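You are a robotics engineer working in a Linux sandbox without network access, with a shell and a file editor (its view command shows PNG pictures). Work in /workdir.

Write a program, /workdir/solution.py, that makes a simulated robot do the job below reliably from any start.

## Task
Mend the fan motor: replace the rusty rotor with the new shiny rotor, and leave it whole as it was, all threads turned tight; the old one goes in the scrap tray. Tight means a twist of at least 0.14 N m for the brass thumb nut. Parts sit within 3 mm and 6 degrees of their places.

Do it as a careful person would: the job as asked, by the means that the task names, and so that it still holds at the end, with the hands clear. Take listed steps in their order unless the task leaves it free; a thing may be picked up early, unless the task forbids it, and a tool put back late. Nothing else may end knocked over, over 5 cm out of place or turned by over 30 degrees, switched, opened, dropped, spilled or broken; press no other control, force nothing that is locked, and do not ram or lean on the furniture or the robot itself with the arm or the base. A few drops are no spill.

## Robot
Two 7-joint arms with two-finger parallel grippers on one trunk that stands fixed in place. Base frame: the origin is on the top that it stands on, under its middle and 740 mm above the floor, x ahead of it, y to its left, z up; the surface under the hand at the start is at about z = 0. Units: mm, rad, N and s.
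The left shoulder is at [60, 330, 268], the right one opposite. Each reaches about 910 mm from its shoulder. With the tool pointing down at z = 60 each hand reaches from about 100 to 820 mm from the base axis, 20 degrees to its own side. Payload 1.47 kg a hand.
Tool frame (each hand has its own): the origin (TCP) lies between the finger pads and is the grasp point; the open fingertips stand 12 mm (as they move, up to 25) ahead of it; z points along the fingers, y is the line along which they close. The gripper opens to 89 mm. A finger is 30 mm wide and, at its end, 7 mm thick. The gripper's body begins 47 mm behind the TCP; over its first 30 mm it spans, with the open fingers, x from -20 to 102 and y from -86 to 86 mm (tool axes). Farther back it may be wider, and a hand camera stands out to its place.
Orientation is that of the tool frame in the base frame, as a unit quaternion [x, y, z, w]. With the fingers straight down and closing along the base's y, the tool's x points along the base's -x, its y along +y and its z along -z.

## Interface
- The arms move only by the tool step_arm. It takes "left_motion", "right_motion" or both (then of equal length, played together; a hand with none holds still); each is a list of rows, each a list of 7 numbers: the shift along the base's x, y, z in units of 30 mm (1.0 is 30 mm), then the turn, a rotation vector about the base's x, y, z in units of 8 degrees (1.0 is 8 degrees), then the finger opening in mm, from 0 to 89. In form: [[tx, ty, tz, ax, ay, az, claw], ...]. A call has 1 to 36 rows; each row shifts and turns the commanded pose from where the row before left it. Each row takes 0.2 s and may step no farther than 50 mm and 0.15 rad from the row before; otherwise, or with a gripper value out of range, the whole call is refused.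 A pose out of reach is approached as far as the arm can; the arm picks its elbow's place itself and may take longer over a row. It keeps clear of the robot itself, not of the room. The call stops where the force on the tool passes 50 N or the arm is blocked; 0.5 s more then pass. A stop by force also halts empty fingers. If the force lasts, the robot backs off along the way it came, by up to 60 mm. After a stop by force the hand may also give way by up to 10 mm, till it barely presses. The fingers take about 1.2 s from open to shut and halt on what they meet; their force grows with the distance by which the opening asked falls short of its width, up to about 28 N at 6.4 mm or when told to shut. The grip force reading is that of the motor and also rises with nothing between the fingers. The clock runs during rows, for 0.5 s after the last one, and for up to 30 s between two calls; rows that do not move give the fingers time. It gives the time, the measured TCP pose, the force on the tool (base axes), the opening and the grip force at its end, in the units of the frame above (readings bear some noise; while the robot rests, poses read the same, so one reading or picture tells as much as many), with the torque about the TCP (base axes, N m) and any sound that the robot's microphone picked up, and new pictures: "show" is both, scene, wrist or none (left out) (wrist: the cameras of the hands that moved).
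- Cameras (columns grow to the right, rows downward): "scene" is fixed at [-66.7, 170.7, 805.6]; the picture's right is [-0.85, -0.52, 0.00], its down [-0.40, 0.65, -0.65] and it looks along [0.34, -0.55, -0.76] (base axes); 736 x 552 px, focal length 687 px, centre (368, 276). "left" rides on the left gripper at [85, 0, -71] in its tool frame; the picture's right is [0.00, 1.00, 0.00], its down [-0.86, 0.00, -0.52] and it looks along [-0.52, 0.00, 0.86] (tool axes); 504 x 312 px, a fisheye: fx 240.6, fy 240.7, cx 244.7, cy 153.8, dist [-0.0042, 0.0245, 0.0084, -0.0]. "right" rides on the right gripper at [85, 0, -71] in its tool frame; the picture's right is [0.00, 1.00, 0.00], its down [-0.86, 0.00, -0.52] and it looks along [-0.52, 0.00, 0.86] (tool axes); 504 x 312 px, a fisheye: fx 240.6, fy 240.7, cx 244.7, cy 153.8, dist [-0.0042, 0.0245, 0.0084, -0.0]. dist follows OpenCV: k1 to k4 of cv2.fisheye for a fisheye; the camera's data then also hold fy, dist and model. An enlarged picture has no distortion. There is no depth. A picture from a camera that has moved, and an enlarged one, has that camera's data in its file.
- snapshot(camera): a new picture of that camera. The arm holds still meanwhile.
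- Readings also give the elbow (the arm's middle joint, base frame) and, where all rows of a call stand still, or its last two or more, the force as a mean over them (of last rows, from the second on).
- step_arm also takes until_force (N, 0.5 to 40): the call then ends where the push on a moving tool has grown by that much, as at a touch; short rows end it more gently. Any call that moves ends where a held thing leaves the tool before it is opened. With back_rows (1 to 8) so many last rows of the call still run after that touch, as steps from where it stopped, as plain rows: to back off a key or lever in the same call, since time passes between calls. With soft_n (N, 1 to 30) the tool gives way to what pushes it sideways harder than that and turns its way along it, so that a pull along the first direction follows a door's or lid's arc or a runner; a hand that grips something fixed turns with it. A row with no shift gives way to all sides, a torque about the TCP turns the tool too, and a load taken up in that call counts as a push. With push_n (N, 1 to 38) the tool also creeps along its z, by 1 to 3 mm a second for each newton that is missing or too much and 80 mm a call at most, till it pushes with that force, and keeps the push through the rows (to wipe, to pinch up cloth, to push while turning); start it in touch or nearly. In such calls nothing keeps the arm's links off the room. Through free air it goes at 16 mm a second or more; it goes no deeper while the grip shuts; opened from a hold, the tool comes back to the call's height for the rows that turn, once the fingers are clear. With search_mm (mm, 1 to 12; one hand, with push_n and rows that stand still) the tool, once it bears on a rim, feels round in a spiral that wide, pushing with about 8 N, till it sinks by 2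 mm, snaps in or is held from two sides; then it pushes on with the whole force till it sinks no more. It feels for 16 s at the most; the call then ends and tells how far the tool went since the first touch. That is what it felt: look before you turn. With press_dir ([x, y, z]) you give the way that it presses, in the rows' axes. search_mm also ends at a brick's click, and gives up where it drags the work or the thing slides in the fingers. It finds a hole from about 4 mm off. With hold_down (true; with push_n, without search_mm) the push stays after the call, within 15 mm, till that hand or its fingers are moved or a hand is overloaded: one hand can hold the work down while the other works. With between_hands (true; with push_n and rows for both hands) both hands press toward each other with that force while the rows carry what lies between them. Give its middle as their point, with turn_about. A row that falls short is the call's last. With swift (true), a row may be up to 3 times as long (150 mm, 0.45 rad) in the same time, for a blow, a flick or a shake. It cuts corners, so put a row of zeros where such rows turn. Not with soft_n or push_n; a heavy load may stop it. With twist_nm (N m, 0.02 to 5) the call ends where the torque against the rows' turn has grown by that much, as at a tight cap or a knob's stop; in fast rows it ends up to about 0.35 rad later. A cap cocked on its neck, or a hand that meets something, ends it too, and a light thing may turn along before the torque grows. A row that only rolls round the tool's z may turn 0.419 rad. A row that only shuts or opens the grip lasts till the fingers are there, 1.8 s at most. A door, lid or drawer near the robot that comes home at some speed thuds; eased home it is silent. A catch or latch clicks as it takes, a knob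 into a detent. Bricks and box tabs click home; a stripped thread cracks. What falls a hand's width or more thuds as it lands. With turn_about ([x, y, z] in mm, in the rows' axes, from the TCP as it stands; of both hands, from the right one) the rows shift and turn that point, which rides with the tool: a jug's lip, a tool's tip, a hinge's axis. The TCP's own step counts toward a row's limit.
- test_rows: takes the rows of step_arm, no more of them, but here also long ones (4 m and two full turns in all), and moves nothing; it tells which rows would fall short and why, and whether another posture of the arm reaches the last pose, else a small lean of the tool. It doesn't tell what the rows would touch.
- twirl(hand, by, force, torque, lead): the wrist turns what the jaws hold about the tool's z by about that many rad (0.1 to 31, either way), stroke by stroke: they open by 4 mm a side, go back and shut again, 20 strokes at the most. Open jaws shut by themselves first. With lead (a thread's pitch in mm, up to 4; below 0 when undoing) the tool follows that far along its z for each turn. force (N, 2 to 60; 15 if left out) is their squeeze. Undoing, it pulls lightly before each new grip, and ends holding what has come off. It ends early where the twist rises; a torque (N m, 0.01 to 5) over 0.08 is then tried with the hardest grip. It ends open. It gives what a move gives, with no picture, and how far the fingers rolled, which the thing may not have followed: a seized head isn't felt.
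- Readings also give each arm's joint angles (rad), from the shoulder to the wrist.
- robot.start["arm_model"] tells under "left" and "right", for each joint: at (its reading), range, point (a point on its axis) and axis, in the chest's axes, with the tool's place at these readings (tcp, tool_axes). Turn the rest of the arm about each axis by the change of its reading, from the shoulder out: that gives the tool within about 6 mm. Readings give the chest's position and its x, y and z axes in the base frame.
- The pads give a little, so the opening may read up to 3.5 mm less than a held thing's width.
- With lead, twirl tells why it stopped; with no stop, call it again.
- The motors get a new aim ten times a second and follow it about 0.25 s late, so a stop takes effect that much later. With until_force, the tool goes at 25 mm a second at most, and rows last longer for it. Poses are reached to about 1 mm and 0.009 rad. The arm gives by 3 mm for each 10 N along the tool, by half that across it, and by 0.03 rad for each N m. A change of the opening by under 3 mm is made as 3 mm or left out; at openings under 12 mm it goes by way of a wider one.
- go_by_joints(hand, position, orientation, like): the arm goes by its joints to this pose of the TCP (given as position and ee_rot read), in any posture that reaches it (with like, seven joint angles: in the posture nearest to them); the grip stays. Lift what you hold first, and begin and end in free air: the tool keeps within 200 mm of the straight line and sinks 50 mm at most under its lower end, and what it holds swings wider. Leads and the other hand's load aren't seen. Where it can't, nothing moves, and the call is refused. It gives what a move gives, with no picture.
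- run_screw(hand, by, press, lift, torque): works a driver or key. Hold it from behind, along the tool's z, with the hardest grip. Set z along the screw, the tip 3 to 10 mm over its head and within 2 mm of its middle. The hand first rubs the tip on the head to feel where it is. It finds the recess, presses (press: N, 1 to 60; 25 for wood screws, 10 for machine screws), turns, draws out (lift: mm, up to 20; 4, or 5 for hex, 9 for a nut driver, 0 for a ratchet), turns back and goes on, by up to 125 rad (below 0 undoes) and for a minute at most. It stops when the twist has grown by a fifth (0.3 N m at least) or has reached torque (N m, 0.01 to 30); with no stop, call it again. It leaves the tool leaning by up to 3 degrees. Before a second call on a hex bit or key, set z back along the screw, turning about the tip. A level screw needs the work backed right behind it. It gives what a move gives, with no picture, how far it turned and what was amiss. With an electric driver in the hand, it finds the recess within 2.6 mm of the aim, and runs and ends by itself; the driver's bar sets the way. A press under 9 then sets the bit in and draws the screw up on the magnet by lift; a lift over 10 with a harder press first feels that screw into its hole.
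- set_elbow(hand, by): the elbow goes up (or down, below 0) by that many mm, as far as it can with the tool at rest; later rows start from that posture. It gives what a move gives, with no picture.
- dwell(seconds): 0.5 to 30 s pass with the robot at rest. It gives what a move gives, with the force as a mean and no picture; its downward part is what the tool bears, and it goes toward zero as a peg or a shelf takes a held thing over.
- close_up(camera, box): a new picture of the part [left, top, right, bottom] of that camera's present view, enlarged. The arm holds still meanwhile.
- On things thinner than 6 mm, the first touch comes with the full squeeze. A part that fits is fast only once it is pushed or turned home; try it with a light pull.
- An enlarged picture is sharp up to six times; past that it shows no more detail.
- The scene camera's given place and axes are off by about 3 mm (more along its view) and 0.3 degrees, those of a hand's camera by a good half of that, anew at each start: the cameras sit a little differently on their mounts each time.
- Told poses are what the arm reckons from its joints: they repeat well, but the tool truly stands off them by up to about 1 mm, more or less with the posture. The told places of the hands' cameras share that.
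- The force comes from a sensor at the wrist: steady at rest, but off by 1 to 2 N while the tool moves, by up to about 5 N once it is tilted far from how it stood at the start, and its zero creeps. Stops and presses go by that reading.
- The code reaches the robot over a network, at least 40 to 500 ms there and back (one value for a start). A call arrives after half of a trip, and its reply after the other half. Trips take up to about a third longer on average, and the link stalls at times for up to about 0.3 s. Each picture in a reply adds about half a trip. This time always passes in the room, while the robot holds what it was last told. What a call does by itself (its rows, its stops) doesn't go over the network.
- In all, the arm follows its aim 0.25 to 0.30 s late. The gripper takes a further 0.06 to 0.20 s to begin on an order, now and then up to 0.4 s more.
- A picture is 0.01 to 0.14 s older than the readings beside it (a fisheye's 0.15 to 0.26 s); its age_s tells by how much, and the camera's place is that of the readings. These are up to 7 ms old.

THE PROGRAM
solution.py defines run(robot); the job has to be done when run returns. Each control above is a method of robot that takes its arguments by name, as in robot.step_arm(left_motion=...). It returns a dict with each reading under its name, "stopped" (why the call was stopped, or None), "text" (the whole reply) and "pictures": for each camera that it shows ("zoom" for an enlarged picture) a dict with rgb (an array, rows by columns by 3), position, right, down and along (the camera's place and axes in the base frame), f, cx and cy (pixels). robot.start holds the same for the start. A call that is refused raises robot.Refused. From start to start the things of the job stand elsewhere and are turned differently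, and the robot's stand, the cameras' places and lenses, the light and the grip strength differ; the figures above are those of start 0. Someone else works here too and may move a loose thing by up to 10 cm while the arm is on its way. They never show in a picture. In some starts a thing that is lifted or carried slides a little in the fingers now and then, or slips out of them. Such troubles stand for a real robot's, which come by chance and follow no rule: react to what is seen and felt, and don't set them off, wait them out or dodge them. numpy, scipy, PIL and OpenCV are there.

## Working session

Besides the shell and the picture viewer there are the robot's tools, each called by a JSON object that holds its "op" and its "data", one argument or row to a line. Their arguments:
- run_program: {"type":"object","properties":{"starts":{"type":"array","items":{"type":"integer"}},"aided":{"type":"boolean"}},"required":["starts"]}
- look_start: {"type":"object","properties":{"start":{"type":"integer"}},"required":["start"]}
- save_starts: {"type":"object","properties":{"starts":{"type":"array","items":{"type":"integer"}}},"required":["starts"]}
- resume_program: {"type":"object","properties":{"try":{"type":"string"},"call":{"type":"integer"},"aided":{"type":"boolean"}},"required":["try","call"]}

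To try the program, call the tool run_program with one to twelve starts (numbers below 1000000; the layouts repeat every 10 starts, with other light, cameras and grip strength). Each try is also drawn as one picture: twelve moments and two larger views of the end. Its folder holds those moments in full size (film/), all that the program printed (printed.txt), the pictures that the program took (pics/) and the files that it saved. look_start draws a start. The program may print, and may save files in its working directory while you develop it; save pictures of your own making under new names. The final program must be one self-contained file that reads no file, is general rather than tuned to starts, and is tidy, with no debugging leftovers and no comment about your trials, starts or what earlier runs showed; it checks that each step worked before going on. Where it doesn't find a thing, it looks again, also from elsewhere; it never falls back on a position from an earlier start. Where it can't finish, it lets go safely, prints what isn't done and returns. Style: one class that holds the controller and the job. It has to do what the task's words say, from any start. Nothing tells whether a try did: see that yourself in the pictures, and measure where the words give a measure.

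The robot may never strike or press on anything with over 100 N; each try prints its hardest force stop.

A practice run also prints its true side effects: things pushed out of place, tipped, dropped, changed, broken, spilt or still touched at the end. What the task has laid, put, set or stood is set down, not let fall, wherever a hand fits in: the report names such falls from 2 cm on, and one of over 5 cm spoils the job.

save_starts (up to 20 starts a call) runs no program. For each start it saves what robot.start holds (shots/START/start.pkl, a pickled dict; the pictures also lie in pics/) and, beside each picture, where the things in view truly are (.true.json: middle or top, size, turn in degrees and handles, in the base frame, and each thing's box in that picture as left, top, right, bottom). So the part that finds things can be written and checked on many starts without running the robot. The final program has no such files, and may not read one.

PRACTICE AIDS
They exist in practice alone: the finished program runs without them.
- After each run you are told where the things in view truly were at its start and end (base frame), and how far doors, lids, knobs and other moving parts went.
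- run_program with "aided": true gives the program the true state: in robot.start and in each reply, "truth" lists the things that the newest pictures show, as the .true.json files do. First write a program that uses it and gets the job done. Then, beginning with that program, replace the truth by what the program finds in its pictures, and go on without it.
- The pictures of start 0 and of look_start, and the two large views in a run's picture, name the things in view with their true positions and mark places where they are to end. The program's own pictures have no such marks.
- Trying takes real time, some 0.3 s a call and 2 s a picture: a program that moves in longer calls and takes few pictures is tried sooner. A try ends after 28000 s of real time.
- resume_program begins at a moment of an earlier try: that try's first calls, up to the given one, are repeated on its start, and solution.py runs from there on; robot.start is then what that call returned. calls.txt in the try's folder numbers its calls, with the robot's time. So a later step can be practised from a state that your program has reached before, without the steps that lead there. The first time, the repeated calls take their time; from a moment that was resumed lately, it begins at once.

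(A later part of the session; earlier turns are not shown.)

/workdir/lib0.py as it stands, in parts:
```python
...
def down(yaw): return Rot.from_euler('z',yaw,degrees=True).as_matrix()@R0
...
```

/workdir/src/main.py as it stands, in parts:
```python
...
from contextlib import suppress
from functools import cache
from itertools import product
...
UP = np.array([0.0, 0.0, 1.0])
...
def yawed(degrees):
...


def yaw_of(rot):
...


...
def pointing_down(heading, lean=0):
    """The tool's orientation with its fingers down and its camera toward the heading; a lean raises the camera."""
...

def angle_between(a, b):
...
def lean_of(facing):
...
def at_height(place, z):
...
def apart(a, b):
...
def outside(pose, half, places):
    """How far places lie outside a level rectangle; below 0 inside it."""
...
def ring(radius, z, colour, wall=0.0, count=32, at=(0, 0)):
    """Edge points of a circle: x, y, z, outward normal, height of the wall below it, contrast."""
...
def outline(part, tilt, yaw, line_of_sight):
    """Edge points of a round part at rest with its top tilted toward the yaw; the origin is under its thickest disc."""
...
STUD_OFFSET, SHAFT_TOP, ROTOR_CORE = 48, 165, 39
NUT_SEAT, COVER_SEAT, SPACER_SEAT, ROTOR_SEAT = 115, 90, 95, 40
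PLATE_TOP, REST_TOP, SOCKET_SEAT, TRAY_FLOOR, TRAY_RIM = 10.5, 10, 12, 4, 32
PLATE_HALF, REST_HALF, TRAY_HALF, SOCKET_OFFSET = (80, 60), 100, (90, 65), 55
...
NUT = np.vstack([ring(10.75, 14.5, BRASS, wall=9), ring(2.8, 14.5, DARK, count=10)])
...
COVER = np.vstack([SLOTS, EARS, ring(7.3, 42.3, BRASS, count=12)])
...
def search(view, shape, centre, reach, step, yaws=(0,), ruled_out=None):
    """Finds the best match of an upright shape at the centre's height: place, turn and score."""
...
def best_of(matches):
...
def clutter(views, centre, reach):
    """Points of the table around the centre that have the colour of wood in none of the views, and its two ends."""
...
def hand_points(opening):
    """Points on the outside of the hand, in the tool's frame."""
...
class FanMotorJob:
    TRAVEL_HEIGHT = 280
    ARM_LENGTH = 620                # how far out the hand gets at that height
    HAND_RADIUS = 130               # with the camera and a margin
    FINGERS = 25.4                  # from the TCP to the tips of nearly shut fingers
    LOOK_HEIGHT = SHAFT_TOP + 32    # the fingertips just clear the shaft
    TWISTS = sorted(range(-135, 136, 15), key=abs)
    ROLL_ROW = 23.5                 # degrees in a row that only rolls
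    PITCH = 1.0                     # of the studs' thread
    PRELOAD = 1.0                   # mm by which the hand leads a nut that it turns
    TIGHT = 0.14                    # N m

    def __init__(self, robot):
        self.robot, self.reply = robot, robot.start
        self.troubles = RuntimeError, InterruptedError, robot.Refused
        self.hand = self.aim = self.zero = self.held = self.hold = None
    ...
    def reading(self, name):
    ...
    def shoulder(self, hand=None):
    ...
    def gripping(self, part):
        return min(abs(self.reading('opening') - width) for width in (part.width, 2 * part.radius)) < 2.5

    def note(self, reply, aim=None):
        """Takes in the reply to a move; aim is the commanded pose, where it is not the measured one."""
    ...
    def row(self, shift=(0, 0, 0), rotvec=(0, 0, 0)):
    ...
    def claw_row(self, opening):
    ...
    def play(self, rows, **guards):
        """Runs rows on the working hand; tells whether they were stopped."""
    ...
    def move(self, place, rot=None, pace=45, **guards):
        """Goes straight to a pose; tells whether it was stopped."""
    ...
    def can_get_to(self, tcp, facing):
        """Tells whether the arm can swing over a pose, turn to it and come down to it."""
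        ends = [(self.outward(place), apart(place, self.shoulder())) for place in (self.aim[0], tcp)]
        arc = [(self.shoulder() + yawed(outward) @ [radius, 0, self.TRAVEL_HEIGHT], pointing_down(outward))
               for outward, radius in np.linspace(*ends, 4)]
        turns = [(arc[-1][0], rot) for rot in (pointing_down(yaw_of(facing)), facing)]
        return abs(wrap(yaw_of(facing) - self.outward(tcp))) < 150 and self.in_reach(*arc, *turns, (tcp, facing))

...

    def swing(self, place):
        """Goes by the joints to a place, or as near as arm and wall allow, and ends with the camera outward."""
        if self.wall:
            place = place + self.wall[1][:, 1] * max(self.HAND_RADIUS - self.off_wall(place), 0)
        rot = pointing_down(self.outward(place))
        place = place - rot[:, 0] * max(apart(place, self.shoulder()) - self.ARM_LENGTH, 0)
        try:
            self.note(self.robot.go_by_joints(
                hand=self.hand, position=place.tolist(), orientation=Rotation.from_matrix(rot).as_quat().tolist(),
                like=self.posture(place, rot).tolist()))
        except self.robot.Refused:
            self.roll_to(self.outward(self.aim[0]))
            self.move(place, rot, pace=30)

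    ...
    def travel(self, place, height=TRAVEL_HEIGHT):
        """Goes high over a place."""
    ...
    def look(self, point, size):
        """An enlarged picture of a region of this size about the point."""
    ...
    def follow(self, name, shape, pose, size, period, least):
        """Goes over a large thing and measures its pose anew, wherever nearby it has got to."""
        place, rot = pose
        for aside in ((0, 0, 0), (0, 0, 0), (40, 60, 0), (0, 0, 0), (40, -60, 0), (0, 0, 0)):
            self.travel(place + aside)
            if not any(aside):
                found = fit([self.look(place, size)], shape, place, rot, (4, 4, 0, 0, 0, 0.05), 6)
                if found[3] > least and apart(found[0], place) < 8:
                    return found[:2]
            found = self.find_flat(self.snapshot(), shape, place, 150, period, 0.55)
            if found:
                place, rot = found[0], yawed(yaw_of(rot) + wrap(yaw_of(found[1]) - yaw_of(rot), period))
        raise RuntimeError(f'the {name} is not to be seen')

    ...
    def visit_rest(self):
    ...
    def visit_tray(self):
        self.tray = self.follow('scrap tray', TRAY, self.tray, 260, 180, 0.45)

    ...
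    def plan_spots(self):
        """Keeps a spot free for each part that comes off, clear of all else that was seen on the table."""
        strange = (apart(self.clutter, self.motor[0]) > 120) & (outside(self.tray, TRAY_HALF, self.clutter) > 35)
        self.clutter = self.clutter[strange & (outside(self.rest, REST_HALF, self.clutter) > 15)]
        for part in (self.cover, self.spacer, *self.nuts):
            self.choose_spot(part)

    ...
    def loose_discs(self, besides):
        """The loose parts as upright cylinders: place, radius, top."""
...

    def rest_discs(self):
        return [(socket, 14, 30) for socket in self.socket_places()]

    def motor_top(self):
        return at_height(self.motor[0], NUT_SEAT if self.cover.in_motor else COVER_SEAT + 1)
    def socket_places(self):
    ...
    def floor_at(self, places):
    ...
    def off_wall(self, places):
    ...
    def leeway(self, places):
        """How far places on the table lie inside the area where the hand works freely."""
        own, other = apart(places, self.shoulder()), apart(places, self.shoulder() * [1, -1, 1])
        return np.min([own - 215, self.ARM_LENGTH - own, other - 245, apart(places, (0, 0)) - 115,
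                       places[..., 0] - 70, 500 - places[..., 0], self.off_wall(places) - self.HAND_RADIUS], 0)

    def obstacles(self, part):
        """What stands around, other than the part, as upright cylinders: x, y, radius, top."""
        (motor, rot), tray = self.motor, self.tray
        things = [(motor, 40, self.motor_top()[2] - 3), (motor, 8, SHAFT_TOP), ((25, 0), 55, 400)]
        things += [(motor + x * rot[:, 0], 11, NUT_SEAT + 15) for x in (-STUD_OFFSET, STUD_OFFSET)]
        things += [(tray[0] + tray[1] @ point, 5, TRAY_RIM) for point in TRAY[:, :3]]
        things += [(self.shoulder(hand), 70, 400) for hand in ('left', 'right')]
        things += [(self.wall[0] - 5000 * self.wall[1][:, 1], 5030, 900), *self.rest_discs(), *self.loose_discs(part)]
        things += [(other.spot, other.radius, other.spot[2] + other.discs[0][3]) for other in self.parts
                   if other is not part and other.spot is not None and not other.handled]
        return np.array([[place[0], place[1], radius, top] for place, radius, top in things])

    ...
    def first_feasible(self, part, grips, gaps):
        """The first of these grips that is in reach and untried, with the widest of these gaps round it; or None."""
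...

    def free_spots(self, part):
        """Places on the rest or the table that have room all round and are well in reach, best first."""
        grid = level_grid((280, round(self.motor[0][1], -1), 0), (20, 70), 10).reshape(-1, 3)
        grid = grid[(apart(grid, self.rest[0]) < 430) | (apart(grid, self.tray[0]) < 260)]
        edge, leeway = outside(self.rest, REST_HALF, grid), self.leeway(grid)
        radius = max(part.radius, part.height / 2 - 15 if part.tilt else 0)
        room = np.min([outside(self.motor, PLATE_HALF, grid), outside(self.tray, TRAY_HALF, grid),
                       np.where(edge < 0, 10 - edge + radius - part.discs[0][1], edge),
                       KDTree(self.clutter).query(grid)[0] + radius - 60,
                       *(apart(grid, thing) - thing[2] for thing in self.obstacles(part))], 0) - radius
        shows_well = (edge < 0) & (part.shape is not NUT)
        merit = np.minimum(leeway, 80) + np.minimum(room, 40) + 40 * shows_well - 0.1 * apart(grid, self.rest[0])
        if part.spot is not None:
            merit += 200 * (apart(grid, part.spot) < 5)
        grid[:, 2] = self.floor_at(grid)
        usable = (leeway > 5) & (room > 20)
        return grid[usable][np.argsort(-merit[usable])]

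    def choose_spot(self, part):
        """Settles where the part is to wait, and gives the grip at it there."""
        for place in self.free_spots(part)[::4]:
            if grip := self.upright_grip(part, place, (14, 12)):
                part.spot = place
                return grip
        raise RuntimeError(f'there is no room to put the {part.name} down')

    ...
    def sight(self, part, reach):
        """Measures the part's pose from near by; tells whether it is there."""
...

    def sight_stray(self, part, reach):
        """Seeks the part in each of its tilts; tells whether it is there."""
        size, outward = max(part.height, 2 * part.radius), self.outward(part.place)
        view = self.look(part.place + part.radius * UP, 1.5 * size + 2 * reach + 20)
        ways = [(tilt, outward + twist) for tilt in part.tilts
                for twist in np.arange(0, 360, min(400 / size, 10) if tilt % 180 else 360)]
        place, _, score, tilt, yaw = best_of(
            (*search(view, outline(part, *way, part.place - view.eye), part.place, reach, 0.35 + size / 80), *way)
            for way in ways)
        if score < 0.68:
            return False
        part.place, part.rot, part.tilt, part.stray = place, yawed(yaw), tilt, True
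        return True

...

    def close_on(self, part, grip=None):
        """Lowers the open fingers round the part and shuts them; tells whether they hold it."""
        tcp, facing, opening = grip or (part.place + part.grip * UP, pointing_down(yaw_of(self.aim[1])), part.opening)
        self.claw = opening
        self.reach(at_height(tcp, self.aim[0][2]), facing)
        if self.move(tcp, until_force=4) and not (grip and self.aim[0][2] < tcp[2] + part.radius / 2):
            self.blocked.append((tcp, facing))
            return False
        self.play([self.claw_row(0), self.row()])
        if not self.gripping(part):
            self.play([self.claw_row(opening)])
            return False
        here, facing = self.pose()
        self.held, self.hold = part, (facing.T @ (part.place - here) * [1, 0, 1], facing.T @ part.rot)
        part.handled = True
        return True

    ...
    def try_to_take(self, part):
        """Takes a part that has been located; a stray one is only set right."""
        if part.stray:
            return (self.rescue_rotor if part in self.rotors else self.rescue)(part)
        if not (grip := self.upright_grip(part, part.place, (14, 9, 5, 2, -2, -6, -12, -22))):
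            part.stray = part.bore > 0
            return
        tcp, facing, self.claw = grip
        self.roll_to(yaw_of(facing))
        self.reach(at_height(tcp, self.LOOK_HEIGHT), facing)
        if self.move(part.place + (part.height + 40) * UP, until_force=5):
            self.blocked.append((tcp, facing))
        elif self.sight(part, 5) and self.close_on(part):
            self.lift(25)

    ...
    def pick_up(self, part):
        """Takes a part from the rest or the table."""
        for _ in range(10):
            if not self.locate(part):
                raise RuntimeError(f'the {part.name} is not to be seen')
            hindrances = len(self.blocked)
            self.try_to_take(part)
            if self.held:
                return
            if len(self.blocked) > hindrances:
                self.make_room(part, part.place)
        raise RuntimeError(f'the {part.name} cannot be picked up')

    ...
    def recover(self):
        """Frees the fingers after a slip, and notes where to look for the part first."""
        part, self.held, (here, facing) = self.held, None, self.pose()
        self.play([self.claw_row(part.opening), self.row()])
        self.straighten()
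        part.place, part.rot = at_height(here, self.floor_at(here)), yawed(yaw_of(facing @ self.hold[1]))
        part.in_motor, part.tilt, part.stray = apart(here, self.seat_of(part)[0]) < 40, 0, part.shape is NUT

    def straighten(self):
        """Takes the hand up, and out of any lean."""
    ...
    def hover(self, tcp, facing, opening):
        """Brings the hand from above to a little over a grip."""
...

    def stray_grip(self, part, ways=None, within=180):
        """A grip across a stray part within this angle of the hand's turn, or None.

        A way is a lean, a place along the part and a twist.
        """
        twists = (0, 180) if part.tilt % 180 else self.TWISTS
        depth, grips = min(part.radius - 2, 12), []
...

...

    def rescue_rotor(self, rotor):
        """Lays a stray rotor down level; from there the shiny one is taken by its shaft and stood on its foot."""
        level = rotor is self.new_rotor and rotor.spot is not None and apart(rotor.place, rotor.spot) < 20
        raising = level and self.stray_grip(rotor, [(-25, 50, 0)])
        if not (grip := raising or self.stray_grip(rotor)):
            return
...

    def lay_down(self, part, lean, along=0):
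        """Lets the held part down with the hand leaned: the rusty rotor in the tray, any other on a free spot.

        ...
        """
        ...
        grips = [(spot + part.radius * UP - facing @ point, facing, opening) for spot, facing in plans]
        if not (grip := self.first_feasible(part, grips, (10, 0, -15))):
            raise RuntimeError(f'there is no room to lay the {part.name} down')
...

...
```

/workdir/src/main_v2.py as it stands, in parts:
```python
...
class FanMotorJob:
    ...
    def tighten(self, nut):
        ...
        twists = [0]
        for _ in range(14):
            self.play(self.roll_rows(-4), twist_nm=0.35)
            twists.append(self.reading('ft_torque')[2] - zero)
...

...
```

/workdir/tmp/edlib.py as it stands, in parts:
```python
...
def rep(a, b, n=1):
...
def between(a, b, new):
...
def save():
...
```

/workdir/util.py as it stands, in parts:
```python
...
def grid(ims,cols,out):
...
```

```bash
cd /workdir/tmp && cp ../src/main.py ../src/main_v8b.py && cat edlib.py && cat > e81.py <<'E'
from edlib import *
# tray pose
rep('''                if found[3] > least and apart(found[0], place) < 8:
                    return found[:2]
''', '''                if found[3] > least and apart(found[0], place) < 8:
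                    return found[:2]
                least = max(least - 0.08, 0.45)
''', 1)
rep("self.tray, 260, 180, 0.45)", "self.tray, 260, 180, 0.7)", 1)
rep('''        self.clutter = self.clutter[strange & (outside(self.rest, REST_HALF, self.clutter) > 15)]
''', '''        seen = self.clutter[strange & (outside(self.rest, REST_HALF, self.clutter) > 15)]
        self.clutter = np.vstack([seen, *(seen[seen[:, 0] > 340] + [behind, 0, 0] for behind in (48, 96))])
        self.visit_tray()
''', 1)
rep('''        """Keeps a spot free for each part that comes off, clear of all else that was seen on the table."""''',
    '''        """Keeps a spot free for each part that comes off, clear of other things and of the table behind them."""''', 1)
# near the base
rep('''        ends = [(self.outward(place), apart(place, self.shoulder())) for place in (self.aim[0], tcp)]
''', '''        ends = [(self.outward(place), apart(place, self.shoulder())) for place in (self.aim[0], self.nearest_to(tcp))]
''', 1)
between('''    def swing(self, place):''', '''        try:
            self.note(self.robot.go_by_joints(''', '''    def nearest_to(self, place):
        """The place nearest to this one that arm and wall allow for a hand that is high up and points down."""
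        if self.wall:
            place = place + self.wall[1][:, 1] * max(self.HAND_RADIUS - self.off_wall(place), 0)
        radius = apart(place, self.shoulder())
        return place + yawed(self.outward(place))[:, 0] * (np.clip(radius, *self.ARM_RANGE) - radius)

    def swing(self, place):
        """Goes by the joints to a place, or as near as it can, and ends with the camera outward."""
        place = self.nearest_to(place)
        rot = pointing_down(self.outward(place))
''')
rep("    ARM_LENGTH = 620                # how far out the hand gets at that height", "    ARM_RANGE = 135, 620            # how far from its shoulder the hand gets at that height", 1)
rep("        return np.min([own - 215, self.ARM_LENGTH - own, other - 245, apart(places, (0, 0)) - 115,",
    "        return np.min([np.maximum(own - 215, -60), self.ARM_RANGE[1] - own, other - 245, apart(places, (0, 0)) - 115,", 1)
# obstacles and grips
between('''    def obstacles(self, part):''', '''    def free_spots(self, part):''', '''    def obstacles(self, part, spots=True):
        """What stands around, other than the part, as upright cylinders: x, y, radius, top."""
        motor, rot = self.motor
        things = [(motor, 40, self.motor_top()[2] - 3), ((25, 0), 55, 400)]
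        things += [(motor, 8, SHAFT_TOP) for rotor in self.rotors if rotor.in_motor]
        things += [(motor + x * rot[:, 0], 11, NUT_SEAT + 15) for x in (-STUD_OFFSET, STUD_OFFSET)]
        things += [(self.shoulder(hand), 70, 400) for hand in ('left', 'right')]
        things += [(socket, 14, 30) for socket in self.socket_places()]
        things += [(self.wall[0] - 5000 * self.wall[1][:, 1], 5030, 900), *self.loose_discs(part)]
        things += [(other.spot, other.radius, other.spot[2] + other.discs[0][3]) for other in self.parts
                   if spots and other is not part and other.spot is not None and not other.handled]
        return np.array([[place[0], place[1], radius, top] for place, radius, top in things])

    def hidden(self, part, eye, places):
        """Tells at which of these places something that stands around would hide the part from the eye."""
        things, places = self.obstacles(part, spots=False), places[..., None, :] + 5 * UP
        ray = eye - places
        nearest = np.sum((things[:, :2] - places[..., :2]) * ray[..., :2], -1) / (apart(eye, places) ** 2 + 1)
        over = (things[:, 3] - places[..., 2]) / ray[..., 2]
        gaps = apart(places + np.clip(nearest, 0, over)[..., None] * ray, things) - things[:, 2]
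        return np.any((over > 0) & (gaps < 2), -1)

    def hand_room(self, part, grips):
        """For each grip (place, turn, opening) at a part, the least gap to whatever reaches up to the hand."""
        things, strange = self.obstacles(part), KDTree(self.clutter[:, :2])
        tops = np.r_[things[:, 3] + 3, PLATE_TOP, REST_TOP, TRAY_RIM + 3]
        for tcp, rot, opening in grips:
            points = tcp + hand_points(opening) @ rot.T
            gaps = np.c_[apart(points[:, None], things) - things[:, 2], outside(self.motor, PLATE_HALF, points),
                         outside(self.rest, REST_HALF, points), np.abs(outside(self.tray, TRAY_HALF, points) + 2) - 4]
            off_clutter = strange.query(points[:, :2])[0]
            yield np.min(gaps[points[:, 2:] < tops], initial=off_clutter.min() - 20 * np.mean(off_clutter < 5) ** 0.5)

    def best_grip(self, part, grips, wanted, least=-22):
        """Of the untried grips in reach, the first with the wanted gap round it, or else the roomiest; or None."""
        grips = [grip for grip in grips if not any(
            apart(grip[0], tcp) < 8 and angle_between(grip[1], facing) < 20 for tcp, facing in self.blocked)]
        rooms = np.minimum(list(self.hand_room(part, grips)), wanted)
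        return next((grips[k] for k in np.argsort(-rooms, kind='stable')
                     if rooms[k] > least and self.can_get_to(*grips[k][:2])), None)

    def upright_grip(self, part, place, least):
        """A grip from straight above at the part as it would stand at this place, or None."""
        facings = [pointing_down(self.outward(place) + twist) for twist in self.TWISTS]
        return self.best_grip(part, [(place + part.grip * UP, facing, part.opening) for facing in facings], 14, least)

''')
rep('''    def rest_discs(self):
        return [(socket, 14, 30) for socket in self.socket_places()]

''', '', 1)
rep("self.upright_grip(part, place, (14, 12))", "self.upright_grip(part, place, 12)", 1)
rep("self.upright_grip(part, part.place, (14, 9, 5, 2, -2, -6, -12, -22))", "self.upright_grip(part, part.place, 0 if part.bore else -22)", 1)
rep("self.first_feasible(part, grips, (10, 0, -15))", "self.best_grip(part, grips, 10, -15)", 1)
between('''    def sight_stray(self, part, reach):''', '''    def close_on(self, part, grip=None):''', '''    def sight_stray(self, part, reach, tilts):
        """Seeks the part in each of these tilts; tells whether it is there."""
        size, outward = max(part.height, 2 * part.radius), self.outward(part.place)
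        view = self.look(part.place + part.radius * UP, 1.5 * size + 2 * reach + 20)
        ray, hidden = part.place - view.eye, partial(self.hidden, part, view.eye)
        ways = [(tilt, outward + twist) for tilt in tilts
                for twist in np.arange(0, 360, min(400 / size, 10) if tilt % 180 else 360)]
        place, _, score, tilt, yaw = best_of(
            (*search(view, outline(part, *way, ray), part.place, reach, 0.35 + size / 80, ruled_out=hidden), *way)
            for way in ways)
        if score < 0.68:
            return False
        floor = self.floor_at(place) if place[2] < TRAY_RIM else place[2]
        part.place = at_height(place + ray * (floor - place[2]) / ray[2], floor)
        part.rot, part.tilt, part.stray = yawed(yaw), tilt, True
        return True

    def candidates(self, part):
        """Yields the places that may hold a loose part: where it was last, then what a look round shows."""
        def ruled_out(places):
            return np.any([self.leeway(places) < -85, KDTree(self.clutter[:, :2]).query(places[..., :2])[0] < 6,
                           self.hidden(part, view.eye, places), *(apart(places, place) < 15 for place in tried)], 0)

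        yield part.place
        self.visit_rest()
        yield part.place
        last, tried = at_height(part.place, 5), []
        if part is self.cover:
            shape, step, yaws = COVER, 1.5, yaw_of(part.rot) + np.arange(-90, 90, 4)
        elif part in self.rotors:
            shape, step, yaws = outline(part, 90, 0, UP), 2.5, range(0, 360, 4)
        else:
            shape, step, yaws = ring(0.9 * part.radius + 1, part.radius, part.colour), part.radius / 4, (0,)
        around = [np.array([x, last[1] + y, 5]) for y in sorted(range(-675, 676, 150), key=abs) for x in (170, 320)]
        around = [place for place in around if self.leeway(place) > -75 and apart(self.clutter, place).min() > 25]
        perches = [self.motor_top()] if part.tilts else []
        for lookout in (last, *perches, *around):
            self.travel(lookout)
            view, on_motor = self.look(lookout, 400), lookout[2] > TRAY_RIM
            for _ in range(3):
                place, part.rot, score = search(view, shape, lookout, 36 if on_motor else 150, step, yaws, ruled_out)
                if score < (0.55 if part is self.spacer else 0.42):
                    break
                yield place if on_motor else at_height(place, self.floor_at(place))
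                tried.append(place)

    def locate(self, part):
        """Brings the hand over a loose part, wherever it has got to; tells whether it was found."""
        for place in self.candidates(part):
            part.place, part.tilt = place, 0
            self.travel(place)
            if not part.stray and self.sight(part, 12) or part.tilts and self.sight_stray(part, 22, part.tilts):
                return True
        return False

''')
rep("from functools import cache", "from functools import cache, partial", 1)
rep("self.aim[0][2] < tcp[2] + part.radius / 2)", "self.aim[0][2] < tcp[2] + 1.3 * part.radius)", 1)
rep('''        return min(abs(self.reading('opening') - width) for width in (part.width, 2 * part.radius)) < 2.5
''', '''        opening = self.reading('opening')
        return 5 < opening < 2 * part.radius + 5 if part.stray else abs(opening - part.width) < 2.5
''', 1)
rep("        for _ in range(10):\n            if not self.locate(part):", "        for _ in range(14):\n            if not self.locate(part):", 1)
rep("< 40, 0, part.shape is NUT", "< 40, 0, part.bore > 0", 1)
between('''    def stray_grip(self, part, ways=None, within=180):''', '''    def rescue_rotor(self, rotor):''', '''    def stray_grip(self, part, twists, alongs=(0,), leans=LEANS):
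        """A grip at a stray part, with one of these twists against it and at one of these places along it; or None."""
        depth, grips = min(part.radius - 2, 12), []
        for along, twist, (lean, x) in product(alongs, twists, leans):
            facing = pointing_down(yaw_of(part.rot) + twist, lean)
            ahead = self.FINGERS + (depth - 15 * abs(facing[2, 0]) - x * facing[2, 0]) / facing[2, 2]
            grips.append((part.place + part.radius * UP + along * part.rot[:, 0] - facing @ (x, 0, ahead), facing,
                          part.opening if along else max(part.opening, 2.7 * part.radius)))
        return self.best_grip(part, grips, 2)

    def rescue(self, part):
        """Brings a stray nut or spacer a step nearer to standing upright in the open."""
        if not (grip := self.stray_grip(part, (0, 180, 90, -90, 60, -60, 120, -120, 30, -30, 150, -150))):
            return
        self.hover(*grip)
        if not (part.tilt % 180 or self.sight_stray(part, 6, [tilt for tilt in part.tilts if not tilt % 180])):
            self.blocked.append(grip[:2])
        elif not part.tilt and part.place[2] in (0, REST_TOP) and self.upright_grip(part, part.place, 1):
            part.stray = False
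        elif self.close_on(part, grip):
            toward = np.cos(np.radians(yaw_of(grip[1]) - yaw_of(part.rot)))
            top_rises = part.tilt == 180 or (abs(toward) if part is self.spacer else toward) > 0.95
            self.lay_down(part, min(lean_of(grip[1]) + part.tilt * top_rises, 66))
        self.straighten()

''')
rep('''        raising = level and self.stray_grip(rotor, [(-25, 50, 0)])
        if not (grip := raising or self.stray_grip(rotor)):''', '''        raising = level and self.stray_grip(rotor, [0], [50], self.LEANS[1:2])
        if not (grip := raising or self.stray_grip(rotor, (0, 180), (0, 50, 70), self.LEANS[:3])):''', 1)
rep('''    ROLL_ROW = 23.5 ''', '''    LEANS = (0, -7), (-25, 5), (0, 7), (25, -6), (45, -8)   # each with the place of a stray part across the pads
    ROLL_ROW = 23.5 ''', 1)
rep('''        if self.move(tcp, until_force=4) and not (grip and self.aim[0][2] < tcp[2] + 1.3 * part.radius):
            self.blocked.append((tcp, facing))
            return False
        self.play([self.claw_row(0), self.row()])
        if not self.gripping(part):
            self.play([self.claw_row(opening)])
            return False
''', '''        if self.move(tcp, until_force=4) and not (grip and self.aim[0][2] < tcp[2] + 1.3 * part.radius):
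            self.blocked.append((tcp, facing))
            return False
        self.play([self.claw_row(0), self.row()])
        if not self.gripping(part):
            self.play([self.claw_row(opening)])
            self.blocked.append((tcp, facing))
            return False
''', 1)
rep("        usable = (leeway > 5) & (room > 20)", "        usable = (leeway > 5) & (room > 20) & (grid[:, 0] > 120 * part.stray)", 1)
save()
E
python e81.py; cd ..; awk 'length>120' src/main.py; grep -n "stray" src/main.py | grep -v "def \|\"\"\"" | cut -c1-150
```

```text
s = open('/workdir/src/main.py').read()
def rep(a, b, n=1):
    global s
    assert s.count(a) == n, (s.count(a), a)
    s = s.replace(a, b)
def between(a, b, new):
    global s
    i = s.index(a); j = s.index(b, i)
    s = s[:i] + new + s[j:]
def save():
    compile(s, 'main', 'exec'); open('/workdir/src/main.py', 'w').write(s)
306:    clear of the motor. spot is the place kept free for it; a stray part may lie in any of its tilts.
312:        place=None, rot=np.eye(3), tilt=0, seat=None, spot=None, in_motor=True, handled=False, stray=False)
333:    LEANS = (0, -7), (-25, 5), (0, 7), (25, -6), (45, -8)   # each with the place of a stray part across the pads
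389:        return 5 < opening < 2 * part.radius + 5 if part.stray else abs(opening - part.width) < 2.5
763:        usable = (leeway > 5) & (room > 20) & (grid[:, 0] > 120 * part.stray)
802:        part.rot, part.tilt, part.stray = yawed(yaw), tilt, True
839:            if not part.stray and self.sight(part, 12) or part.tilts and self.sight_stray(part, 22, part.tilts):
906:        if part.stray:
909:            part.stray = part.bore > 0
1066:        part.in_motor, part.tilt, part.stray = apart(here, self.seat_of(part)[0]) < 40, 0, part.bore > 0
1093:        if not (grip := self.stray_grip(part, (0, 180, 90, -90, 60, -60, 120, -120, 30, -30, 150, -150))):
1096:        if not (part.tilt % 180 or self.sight_stray(part, 6, [tilt for tilt in part.tilts if not tilt % 180])):
1099:            part.stray = False
1109:        raising = level and self.stray_grip(rotor, [0], [50], self.LEANS[1:2])
1110:        if not (grip := raising or self.stray_grip(rotor, (0, 180), (0, 50, 70), self.LEANS[:3])):
1116:            rotor.stray = False
1317:            if self.held and not self.held.stray:
```

```bash
cd /workdir && cat mk.sh && wc -l src/main.py && sed -n 1,420p src/main.py
```

```text
#!/bin/bash
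cd /workdir
if [ "$1" = final ]; then cp src/main.py solution.py; elif [ "$1" = drop ]; then cat src/main.py src/dev.py src/drop.py > solution.py; else cat src/main.py src/dev.py > solution.py; fi
python -m py_compile solution.py && wc -l solution.py
1346 src/main.py
"""Mends the fan motor: swaps the rusty rotor for the shiny one and closes the motor again.

One hand does the work and finds every part with its own camera, by fitting edge models.
Lengths are in mm, headings in degrees; a part's frame has its origin under its middle.
"""
from contextlib import suppress
from functools import cache, partial
from itertools import product
from types import SimpleNamespace

import cv2
import numpy as np
from scipy.optimize import least_squares
from scipy.spatial import KDTree
from scipy.spatial.transform import Rotation

UP = np.array([0.0, 0.0, 1.0])


def turn(rotvec):
    return Rotation.from_rotvec(rotvec).as_matrix()


def rotvec_of(rot):
    return Rotation.from_matrix(rot).as_rotvec()


def yawed(degrees):
    return turn(UP * np.radians(degrees))


def yaw_of(rot):
    return np.degrees(np.arctan2(rot[1, 0], rot[0, 0]))


def wrap(degrees, period=360):
    return (degrees + period / 2) % period - period / 2


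def pointing_down(heading, lean=0):
    """The tool's orientation with its fingers down and its camera toward the heading; a lean raises the camera."""
    return yawed(heading) @ turn([0, -np.radians(lean), 0]) @ np.diag([1.0, -1.0, -1.0])


def angle_between(a, b):
    return np.degrees(np.linalg.norm(rotvec_of(a @ b.T)))


def lean_of(facing):
    return np.degrees(np.arcsin(facing[2, 0]))


def at_height(place, z):
    return np.array([place[0], place[1], z], float)


def apart(a, b):
    return np.linalg.norm(np.asarray(a)[..., :2] - np.asarray(b)[..., :2], axis=-1)


def outside(pose, half, places):
    """How far places lie outside a level rectangle; below 0 inside it."""
    return (np.abs(((places - pose[0]) @ pose[1])[..., :2]) - half).max(-1)


# ---------------------------------------------------------------------------------------------
# Edge models

def ring(radius, z, colour, wall=0.0, count=32, at=(0, 0)):
    """Edge points of a circle: x, y, z, outward normal, height of the wall below it, contrast."""
    angles = (np.arange(count) + 0.5) * 2 * np.pi / count
    return np.array([[at[0] + radius * c, at[1] + radius * s, z, c, s, wall, *colour]
                     for c, s in zip(np.cos(angles), np.sin(angles))])


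def box(length, width, z, colour, wall=0.0, count=(12, 9), at=(0, 0), yaw=0):
    """Edge points of a rectangle, in the form that ring gives."""
    along, across = ((np.arange(n) + 1) / (n + 1) - 0.5 for n in count)
    sides = [[t * length, sign * width / 2, 0, sign] for sign in (-1, 1) for t in along]
    sides += [[sign * length / 2, t * width, sign, 0] for sign in (-1, 1) for t in across]
    rot = yawed(yaw)[:2, :2]
    return np.array([[*rot @ np.add(side[:2], at), z, *rot @ side[2:], wall, *colour] for side in sides])


def shifted(shape, offset):
    return shape + np.r_[offset, np.zeros(6)]


def outline(part, tilt, yaw, line_of_sight):
    """Edge points of a round part at rest with its top tilted toward the yaw; the origin is under its thickest disc."""
    rot, middle = yawed(yaw) @ turn([0, np.radians(tilt), 0]), np.mean(part.discs[0][2:])

    def circle(radius, z):
        return ring(radius, z - middle, DARK)[:, :3] @ rot.T

    def rim(solids, colour, count):
        mask = np.zeros((1000, 1000), np.uint8)
        for points in solids:
            cast = points[:, :2] - points[:, 2:] * line_of_sight[:2] / line_of_sight[2]
            cv2.fillConvexPoly(mask, cv2.convexHull(np.int32(4 * cast + 500.5)), 1)
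        line = (cv2.findContours(mask, cv2.RETR_EXTERNAL, cv2.CHAIN_APPROX_NONE)[0][0][:, 0] - 500) / 4
        normals = (np.roll(line, -4, 0) - np.roll(line, 4, 0))[:, ::-1] * [-1, 1]
        return [[*line[k], height, *normals[k] / np.linalg.norm(normals[k]), 0, *colour]
                for k in np.arange(count) * len(line) // count]

    body = [np.vstack([circle(radius, foot), circle(radius, top)]) for _, radius, foot, top in part.discs]
    height, end_on = -np.vstack(body)[:, 2].min(), rot[:, 2] @ line_of_sight / np.linalg.norm(line_of_sight)
    shape = rim(body, part.colour, 48)
    if part.bore and abs(end_on) > 0.3:
        shape += rim([circle(part.bore, part.height * (end_on < 0))], DARK, 14)
    return np.array(shape)


# Contrasts: weights on the relative red, green and blue inside an edge against outside it.
DARK, PALE, WOOD = (-0.33, -0.33, -0.33), (-1, 0, 1.3), (1.5, -0.5, -1.5)
BLUE, BRASS, RED = (-1, 0, 1), (0, 1, -1), (1, -1, 0)
WHITE, RUST, STEEL = (-0.8, 0, 2.8), (0, 2, -2.6), (-3, 0, 3)
# Ceilings (weights and an offset) let steel stand out against the blue plate too, and rust against shade in the tray.
CEILINGS = {STEEL: (3, 0, -3, 1), RUST: (0, 2, 0, -9.1)}

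STUD_OFFSET, SHAFT_TOP, ROTOR_CORE = 48, 165, 39
NUT_SEAT, COVER_SEAT, SPACER_SEAT, ROTOR_SEAT = 115, 90, 95, 40
PLATE_TOP, REST_TOP, SOCKET_SEAT, TRAY_FLOOR, TRAY_RIM = 10.5, 10, 12, 4, 32
PLATE_HALF, REST_HALF, TRAY_HALF, SOCKET_OFFSET = (80, 60), 100, (90, 65), 55

PLATE = box(159.4, 119.2, PLATE_TOP, BLUE, wall=10)
REST = box(2 * REST_HALF, 2 * REST_HALF, REST_TOP, WOOD, wall=10, count=(9, 9))
SOCKET = ring(4.5, 30, DARK, count=12)
TRAY = box(180, 130, 30, RED, count=(8, 6))
NUT = np.vstack([ring(10.75, 14.5, BRASS, wall=9), ring(2.8, 14.5, DARK, count=10)])
SLOTS = np.vstack([box(13.9, 5.9, 25.2, DARK, count=(3, 1), at=(24, 0), yaw=yaw) for yaw in range(30, 360, 60)])
EARS = np.vstack([ring(radius, 25, colour, count=10, at=(x, 0))
                  for x in (-STUD_OFFSET, STUD_OFFSET) for radius, colour in ((7.5, PALE), (3.4, DARK))])
COVER = np.vstack([SLOTS, EARS, ring(7.3, 42.3, BRASS, count=12)])
SPACER = np.vstack([ring(7.9, 16, PALE, wall=16, count=24), ring(4.7, 16, DARK, count=12)])
ROTOR = ring(21.8, 51.5, PALE, count=40)
RUSTY_ROTOR = ring(21.8, 51.5, RUST, wall=24, count=40)
WALL_SEAM = np.array([[x, 0, 0, 0, 1, 0, *DARK] for x in range(-240, 241, 20)])
LYING_ROTOR = box(32, 42, 26, BRASS, count=(5, 6))
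MOTOR = np.vstack([PLATE, shifted(SLOTS, (0, 0, COVER_SEAT)),
                   *(shifted(NUT, (x, 0, NUT_SEAT)) for x in (-STUD_OFFSET, STUD_OFFSET))])


# ---------------------------------------------------------------------------------------------
# Vision. A view is a picture with its camera; its mount is the measured error of the camera's
# told place and axes.

def make_view(picture, mount):
    return SimpleNamespace(cam=picture, mount=mount, rgb=picture['rgb'].astype(np.float32) + 12,
                           eye=np.array(picture['position'], float),
                           axes=np.array([picture[key] for key in ('right', 'down', 'along')], float))


def project(view, points, mount=None):
    cam, mount = view.cam, view.mount if mount is None else mount
    local = ((points - view.eye) @ view.axes.T - mount[:3]) @ turn(mount[3:])
    if cam.get('model') == 'fisheye':
        off = np.maximum(np.hypot(local[..., 0], local[..., 1]), 1e-6)
        angle = np.arctan2(off, local[..., 2])
        scale = angle * np.polyval([*cam['dist'][::-1], 1], angle ** 2) / off
    else:
        scale = 1 / np.maximum(local[..., 2], 1e-6)
    return local[..., :2] * (scale * cam['f'])[..., None] + [cam['cx'], cam['cy']]


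def colours(view, points):
    """The colours at a two-dimensional array of points, NaN outside the picture."""
    pixels = (project(view, points) - 0.5).astype(np.float32)
    return cv2.remap(view.rgb, pixels, None, cv2.INTER_LINEAR, borderValue=(np.nan,) * 3)


def level_grid(centre, half, step):
    axes = [c + step * np.arange(-h, h + 1) for c, h in zip(centre, half)]
    return np.stack(np.broadcast_arrays(axes[0][:, None], axes[1], centre[2]), -1)


def search(view, shape, centre, reach, step, yaws=(0,), ruled_out=None):
    """Finds the best match of an upright shape at the centre's height: place, turn and score."""
    pad = int(np.hypot(shape[:, 0], shape[:, 1]).max() / step) + 4
    half = (np.broadcast_to(reach, 2) / step).astype(int)
    grid, layers = level_grid(centre, half + pad, step), {}

    def window(array, offset):
        i, j = np.round(offset / step).astype(int) + pad
        return array[i:i + 2 * half[0] + 1, j:j + 2 * half[1] + 1]

    def contrast(point, normal, z, colour):
        key = (z, *colour)
        if key not in layers:
            logs = np.log(colours(view, grid + z * UP))
            layers[key] = logs @ np.float32(colour)
            if ceiling := CEILINGS.get(key[1:]):
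                layers[key] = np.minimum(layers[key], logs @ np.float32(ceiling[:3]) + ceiling[3])
        return window(layers[key], point - 1.3 * step * normal) - window(layers[key], point + 1.3 * step * normal)

    places, scores = window(grid, np.zeros(2)), []
    for yaw in yaws:
        rot, total = yawed(yaw)[:2, :2], 0
        for edge in shape:
            point, normal = rot @ edge[:2], rot @ edge[3:5]
            value = contrast(point, normal, edge[2], edge[6:])
            if edge[5]:
                facing = places[..., :2] @ normal < (view.eye[:2] - point) @ normal
                value = np.where(facing, contrast(point, normal, edge[2] - edge[5], edge[6:]), value)
            total = total + np.nan_to_num(np.clip(value / 0.3, -0.5, 1))
        scores.append(total / len(shape))
    scores = np.array(scores)
    if ruled_out:
        scores[:, ruled_out(places)] = -1
    k, i, j = np.unravel_index(np.argmax(scores), scores.shape)
    return places[i, j].copy(), yawed(yaws[k]), float(scores[k, i, j])


def best_of(matches):
    return max(matches, key=lambda match: match[2])


def edges(view, shape, place, rot, mount, reach):
    """Seeks each of a shape's edges within reach along its normal.

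    Gives the model points that found one, the pixels found, the vectors that turn a pixel error
    into millimetres across the edge, and the share of the model that lies in the picture.
    """
    view = SimpleNamespace(**{**vars(view), 'mount': mount})
    points, normals = shape[:, :3].copy(), np.c_[shape[:, 3:5], np.zeros(len(shape))]
    facing = np.sum(((view.eye - place) @ rot - points) * normals, 1) > 0
    points[:, 2] -= facing * shape[:, 5]
    world, outward = place + points @ rot.T, normals @ rot.T
    sideways, pixel = np.cross(rot[:, 2], outward), project(view, world)
    stretch = np.stack([project(view, world + way) - pixel for way in (outward, sideways)], -1)
    gauge = np.linalg.pinv(stretch)[:, 0]
    step = np.median(np.linalg.norm(gauge, axis=1)) / 2
    shifts = np.arange(-int(reach / step) - 8, int(reach / step) + 9) * step
    line = world[:, None] + shifts[:, None] * outward[:, None]
    profile = sum(colours(view, line + k * step * sideways[:, None]) for k in (-3, 0, 3))
    seen = np.isfinite(profile).all((1, 2))
    profile, shifts, each = np.nan_to_num(profile, nan=1), shifts[5:-5], np.arange(len(shape))
    inner, outer = (sum(profile[:, k:k + len(shifts)] for k in ks) for ks in (range(5), range(6, 11)))
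    value = np.sum(2 * (inner - outer) / (inner + outer) * shape[:, None, 6:], -1)
    peak = (value >= np.roll(value, 1, 1)) & (value > np.roll(value, -1, 1))
    best = np.argmax((peak * np.tanh(value / 0.4) / (1 + (shifts / reach) ** 2))[:, 3:-3], 1) + 3
    good = seen & peak[each, best] & (value[each, best] > 0.1)
    near = best[:, None] + np.arange(-3, 4)
    jump = (inner - outer)[each[:, None], near]
    weight = np.sum(jump * jump[:, 3:4], -1)
    weight = np.maximum(weight - 0.75 * weight.max(1, keepdims=True), 1e-9)
    shift = np.sum(weight * shifts[near], 1) / weight.sum(1)
    return points[good], project(view, world + shift[:, None] * outward)[good], gauge[good], seen.mean()


def fit(views, shape, place, rot, slack, reach, mount_slack=(0,) * 6):
    """Fits a shape's pose to its edges in the views.

    slack is how far the pose may be off, in mm and rad along the shape's own axes; mount_slack is
    the same for the camera. Gives the pose, the mount and the share of the edges that agree.
    """
    spread = np.r_[slack, mount_slack]
    free = spread > 0

    def unpack(values):
        change = np.zeros(len(spread))
        change[free] = values * spread[free]
        return place + rot @ change[:3], rot @ turn(change[3:6]), views[0].mount + change[6:]

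    def errors(values):
        now_place, now_rot, mount = unpack(values)
        return np.concatenate([np.sum((project(view, now_place + points @ now_rot.T, mount) - pixels) * gauge, 1)
                               for view, (points, pixels, gauge, _) in zip(views, found)])

    values = np.zeros(free.sum())
    distance = np.linalg.norm(place + rot @ shape[:, :3].mean(0) - views[0].eye)
    grain = max(0.15, 0.5 * distance / views[0].cam['f'])
    for width in (reach, reach / 2, reach / 4, 0):
        width = max(width, 4 * grain)
        found = [edges(view, shape, *unpack(values), width) for view in views]
        for _ in range(4):
            error = errors(values)
            slope = np.array([errors(values + 1e-3 * unit) - error for unit in np.eye(len(values))]) / 1e-3
            weighted = slope / (1 + (4 * error / width) ** 2) / grain ** 2
            values -= np.linalg.solve(weighted @ slope.T + np.eye(len(values)), weighted @ error + values)
    seen = max(sum(f[3] for f in found), 0.6 * len(views)) * len(shape)
    return (*unpack(values), np.sum(np.abs(errors(values)) < 3 * grain) / seen)


def clutter(views, centre, reach):
    """Points of the table around the centre that have the colour of wood in none of the views, and its two ends."""
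    step, bare = 6, False
    grid = level_grid(at_height(centre, 0), np.array(reach) // step, step)
    for view in views:
        red, green, blue = cv2.GaussianBlur(np.log(colours(view, grid)), (3, 3), 0.6).transpose(2, 0, 1)
        warmth, redness, light = (c - np.nanpercentile(c, 60) for c in (red - blue, red - green, red))
        wood = (warmth > -0.15) & (warmth < 0.8) & (redness < 0.45) & (light > -0.7)
        bare = bare | cv2.erode(wood.astype(np.uint8), np.ones((3, 3), np.uint8))
    bare[:, [0, -1]] = 0
    return grid[bare == 0]


# ---------------------------------------------------------------------------------------------
# The job

def make_part(name, shape, colour, discs, bore, tilts, grip, width, opening, entry):
    """A part's measures and state.

    discs (x, radius, foot, top) make up its body, the thickest first; tilts are those at which it can
    come to rest. grip is the TCP's height over its foot, entry the height over its seat at which it is
    clear of the motor. spot is the place kept free for it; a stray part may lie in any of its tilts.
    """
    return SimpleNamespace(
        name=name, shape=shape, colour=colour, discs=discs, bore=bore, tilts=tilts,
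        grip=grip, width=width, opening=opening, entry=entry,
        radius=max(abs(disc[0]) + disc[1] for disc in discs), height=max(disc[3] for disc in discs),
        place=None, rot=np.eye(3), tilt=0, seat=None, spot=None, in_motor=True, handled=False, stray=False)


@cache
def hand_points(opening):
    """Points on the outside of the hand, in the tool's frame."""
    plates = [(-15, 15, opening / 2 + 10, z) for z in (25, 10, -5)]
    plates += [(-20, 20, opening / 2 + 45, z) for z in (-18, -32, -47, -62)]
    plates += [(0, 102, 35, z) for z in (-47, -65, -85)] + [(-60, 60, 70, z) for z in range(-77, -300, -36)]
    return np.array([[x, y, z] for back, front, side, z in plates
                     for x in np.linspace(back, front, int((front - back) / 12) + 2)
                     for y in np.linspace(-side, side, int(side / 6) + 2)])


class FanMotorJob:
    TRAVEL_HEIGHT = 280
    ARM_RANGE = 135, 620            # how far from its shoulder the hand gets at that height
    HAND_RADIUS = 130               # with the camera and a margin
    FINGERS = 25.4                  # from the TCP to the tips of nearly shut fingers
    LOOK_HEIGHT = SHAFT_TOP + 32    # the fingertips just clear the shaft
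    TWISTS = sorted(range(-135, 136, 15), key=abs)
    LEANS = (0, -7), (-25, 5), (0, 7), (25, -6), (45, -8)   # each with the place of a stray part across the pads
    ROLL_ROW = 23.5                 # degrees in a row that only rolls
    PITCH = 1.0                     # of the studs' thread
    PRELOAD = 1.0                   # mm by which the hand leads a nut that it turns
    TIGHT = 0.14                    # N m

    def __init__(self, robot):
        self.robot, self.reply = robot, robot.start
        self.troubles = RuntimeError, InterruptedError, robot.Refused
        self.hand = self.aim = self.zero = self.held = self.hold = None
        self.claw, self.steady, self.mount, self.blocked = 89, True, np.zeros(6), []
        self.motor = self.rest = self.tray = self.wall = self.sockets = self.clutter = None
        nut, rotor = [(0, 10.75, 5, 14.5), (0, 6, 0, 5)], [(0, 22, 27, 51), (0, 19, 23, 55), (0, 4, 0, 125)]
        cover = [(0, 38, 0, 25), (0, 12, 25, 42), (-STUD_OFFSET, 8, 20, 25), (STUD_OFFSET, 8, 20, 25)]
        self.nuts = [make_part(f'{which} nut', NUT, BRASS, nut, 2.8, (0, 48, 90, 180), 28, 21.6, 32, 10)
                     for which in ('first', 'second')]
        self.cover = make_part('cover', COVER, PALE, cover, 0, (), 55, 23.5, 40, 56)
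        self.spacer = make_part('spacer', SPACER, WHITE, [(0, 8, 0, 16)], 4.7, (0, 90), 31.4, 15.4, 28, 70)
        self.old_rotor = make_part('rusty rotor', RUSTY_ROTOR, RUST, rotor, 0, (90, 80), 115, 7.8, 26, 56)
        self.new_rotor = make_part('shiny rotor', ROTOR, STEEL, rotor, 0, (90, 80), 115, 7.8, 26, 56)
        self.rotors = [self.new_rotor, self.old_rotor]
        self.parts = [*self.nuts, self.cover, self.spacer, *self.rotors]

    # ---- readings

    def use(self, hand):
        self.hand = hand
        self.aim = self.pose()

    def reading(self, name):
        return np.array(self.reply[f'{self.hand}_{name}'], float)

    def pose(self):
        return self.reading('position'), Rotation.from_quat(self.reading('ee_rot')).as_matrix()

    def shoulder(self, hand=None):
        return at_height(self.robot.start['arm_model'][hand or self.hand]['point'][0], 0)

    def outward(self, place):
        """The heading from the shoulder to the place: with it the wrist is in the middle of its range."""
        way = place - self.shoulder()
        return np.degrees(np.arctan2(way[1], way[0]))

    def twist(self):
        """How far the hand is rolled from the middle of the wrist's range."""
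        return wrap(yaw_of(self.aim[1]) - self.outward(self.aim[0]))

    def tare(self):
        self.zero = np.r_[self.reading('contact_force'), self.reading('ft_torque')]

    def load(self):
        """Force and torque on the hand since it was last tared."""
        return np.r_[self.reading('contact_force'), self.reading('ft_torque')] - self.zero

    def gripping(self, part):
        opening = self.reading('opening')
        return 5 < opening < 2 * part.radius + 5 if part.stray else abs(opening - part.width) < 2.5

    def note(self, reply, aim=None):
        """Takes in the reply to a move; aim is the commanded pose, where it is not the measured one."""
        self.reply, self.steady = reply, False
        self.aim = aim or self.pose()
        if self.held and not self.gripping(self.held):
            raise InterruptedError(f'the {self.held.name} slipped out of the fingers')

    # ---- motion

    def row(self, shift=(0, 0, 0), rotvec=(0, 0, 0)):
        return [*map(float, np.divide(shift, 30)), *map(float, np.degrees(rotvec) / 8), self.claw]

    def claw_row(self, opening):
        self.claw = opening
        return self.row()

    def roll_rows(self, degrees):
        count = int(abs(degrees) / self.ROLL_ROW) + 1
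        return [self.row(rotvec=UP * np.radians(degrees) / count)] * count

    def play(self, rows, **guards):
        """Runs rows on the working hand; tells whether they were stopped."""
        for first in range(0, len(rows), 36):
            batch, (place, rot) = rows[first:first + 36], self.aim
            for row in np.array(batch):
                place, rot = place + 30 * row[:3], turn(np.radians(8 * row[3:6])) @ rot
            reply = self.robot.step_arm(**{f'{self.hand}_motion': batch}, **guards)
            diverted = reply['stopped'] or 'out of reach' in reply['text'] or 'push_n' in guards
            self.note(reply, None if diverted else (place, rot))
            if reply['stopped']:
```

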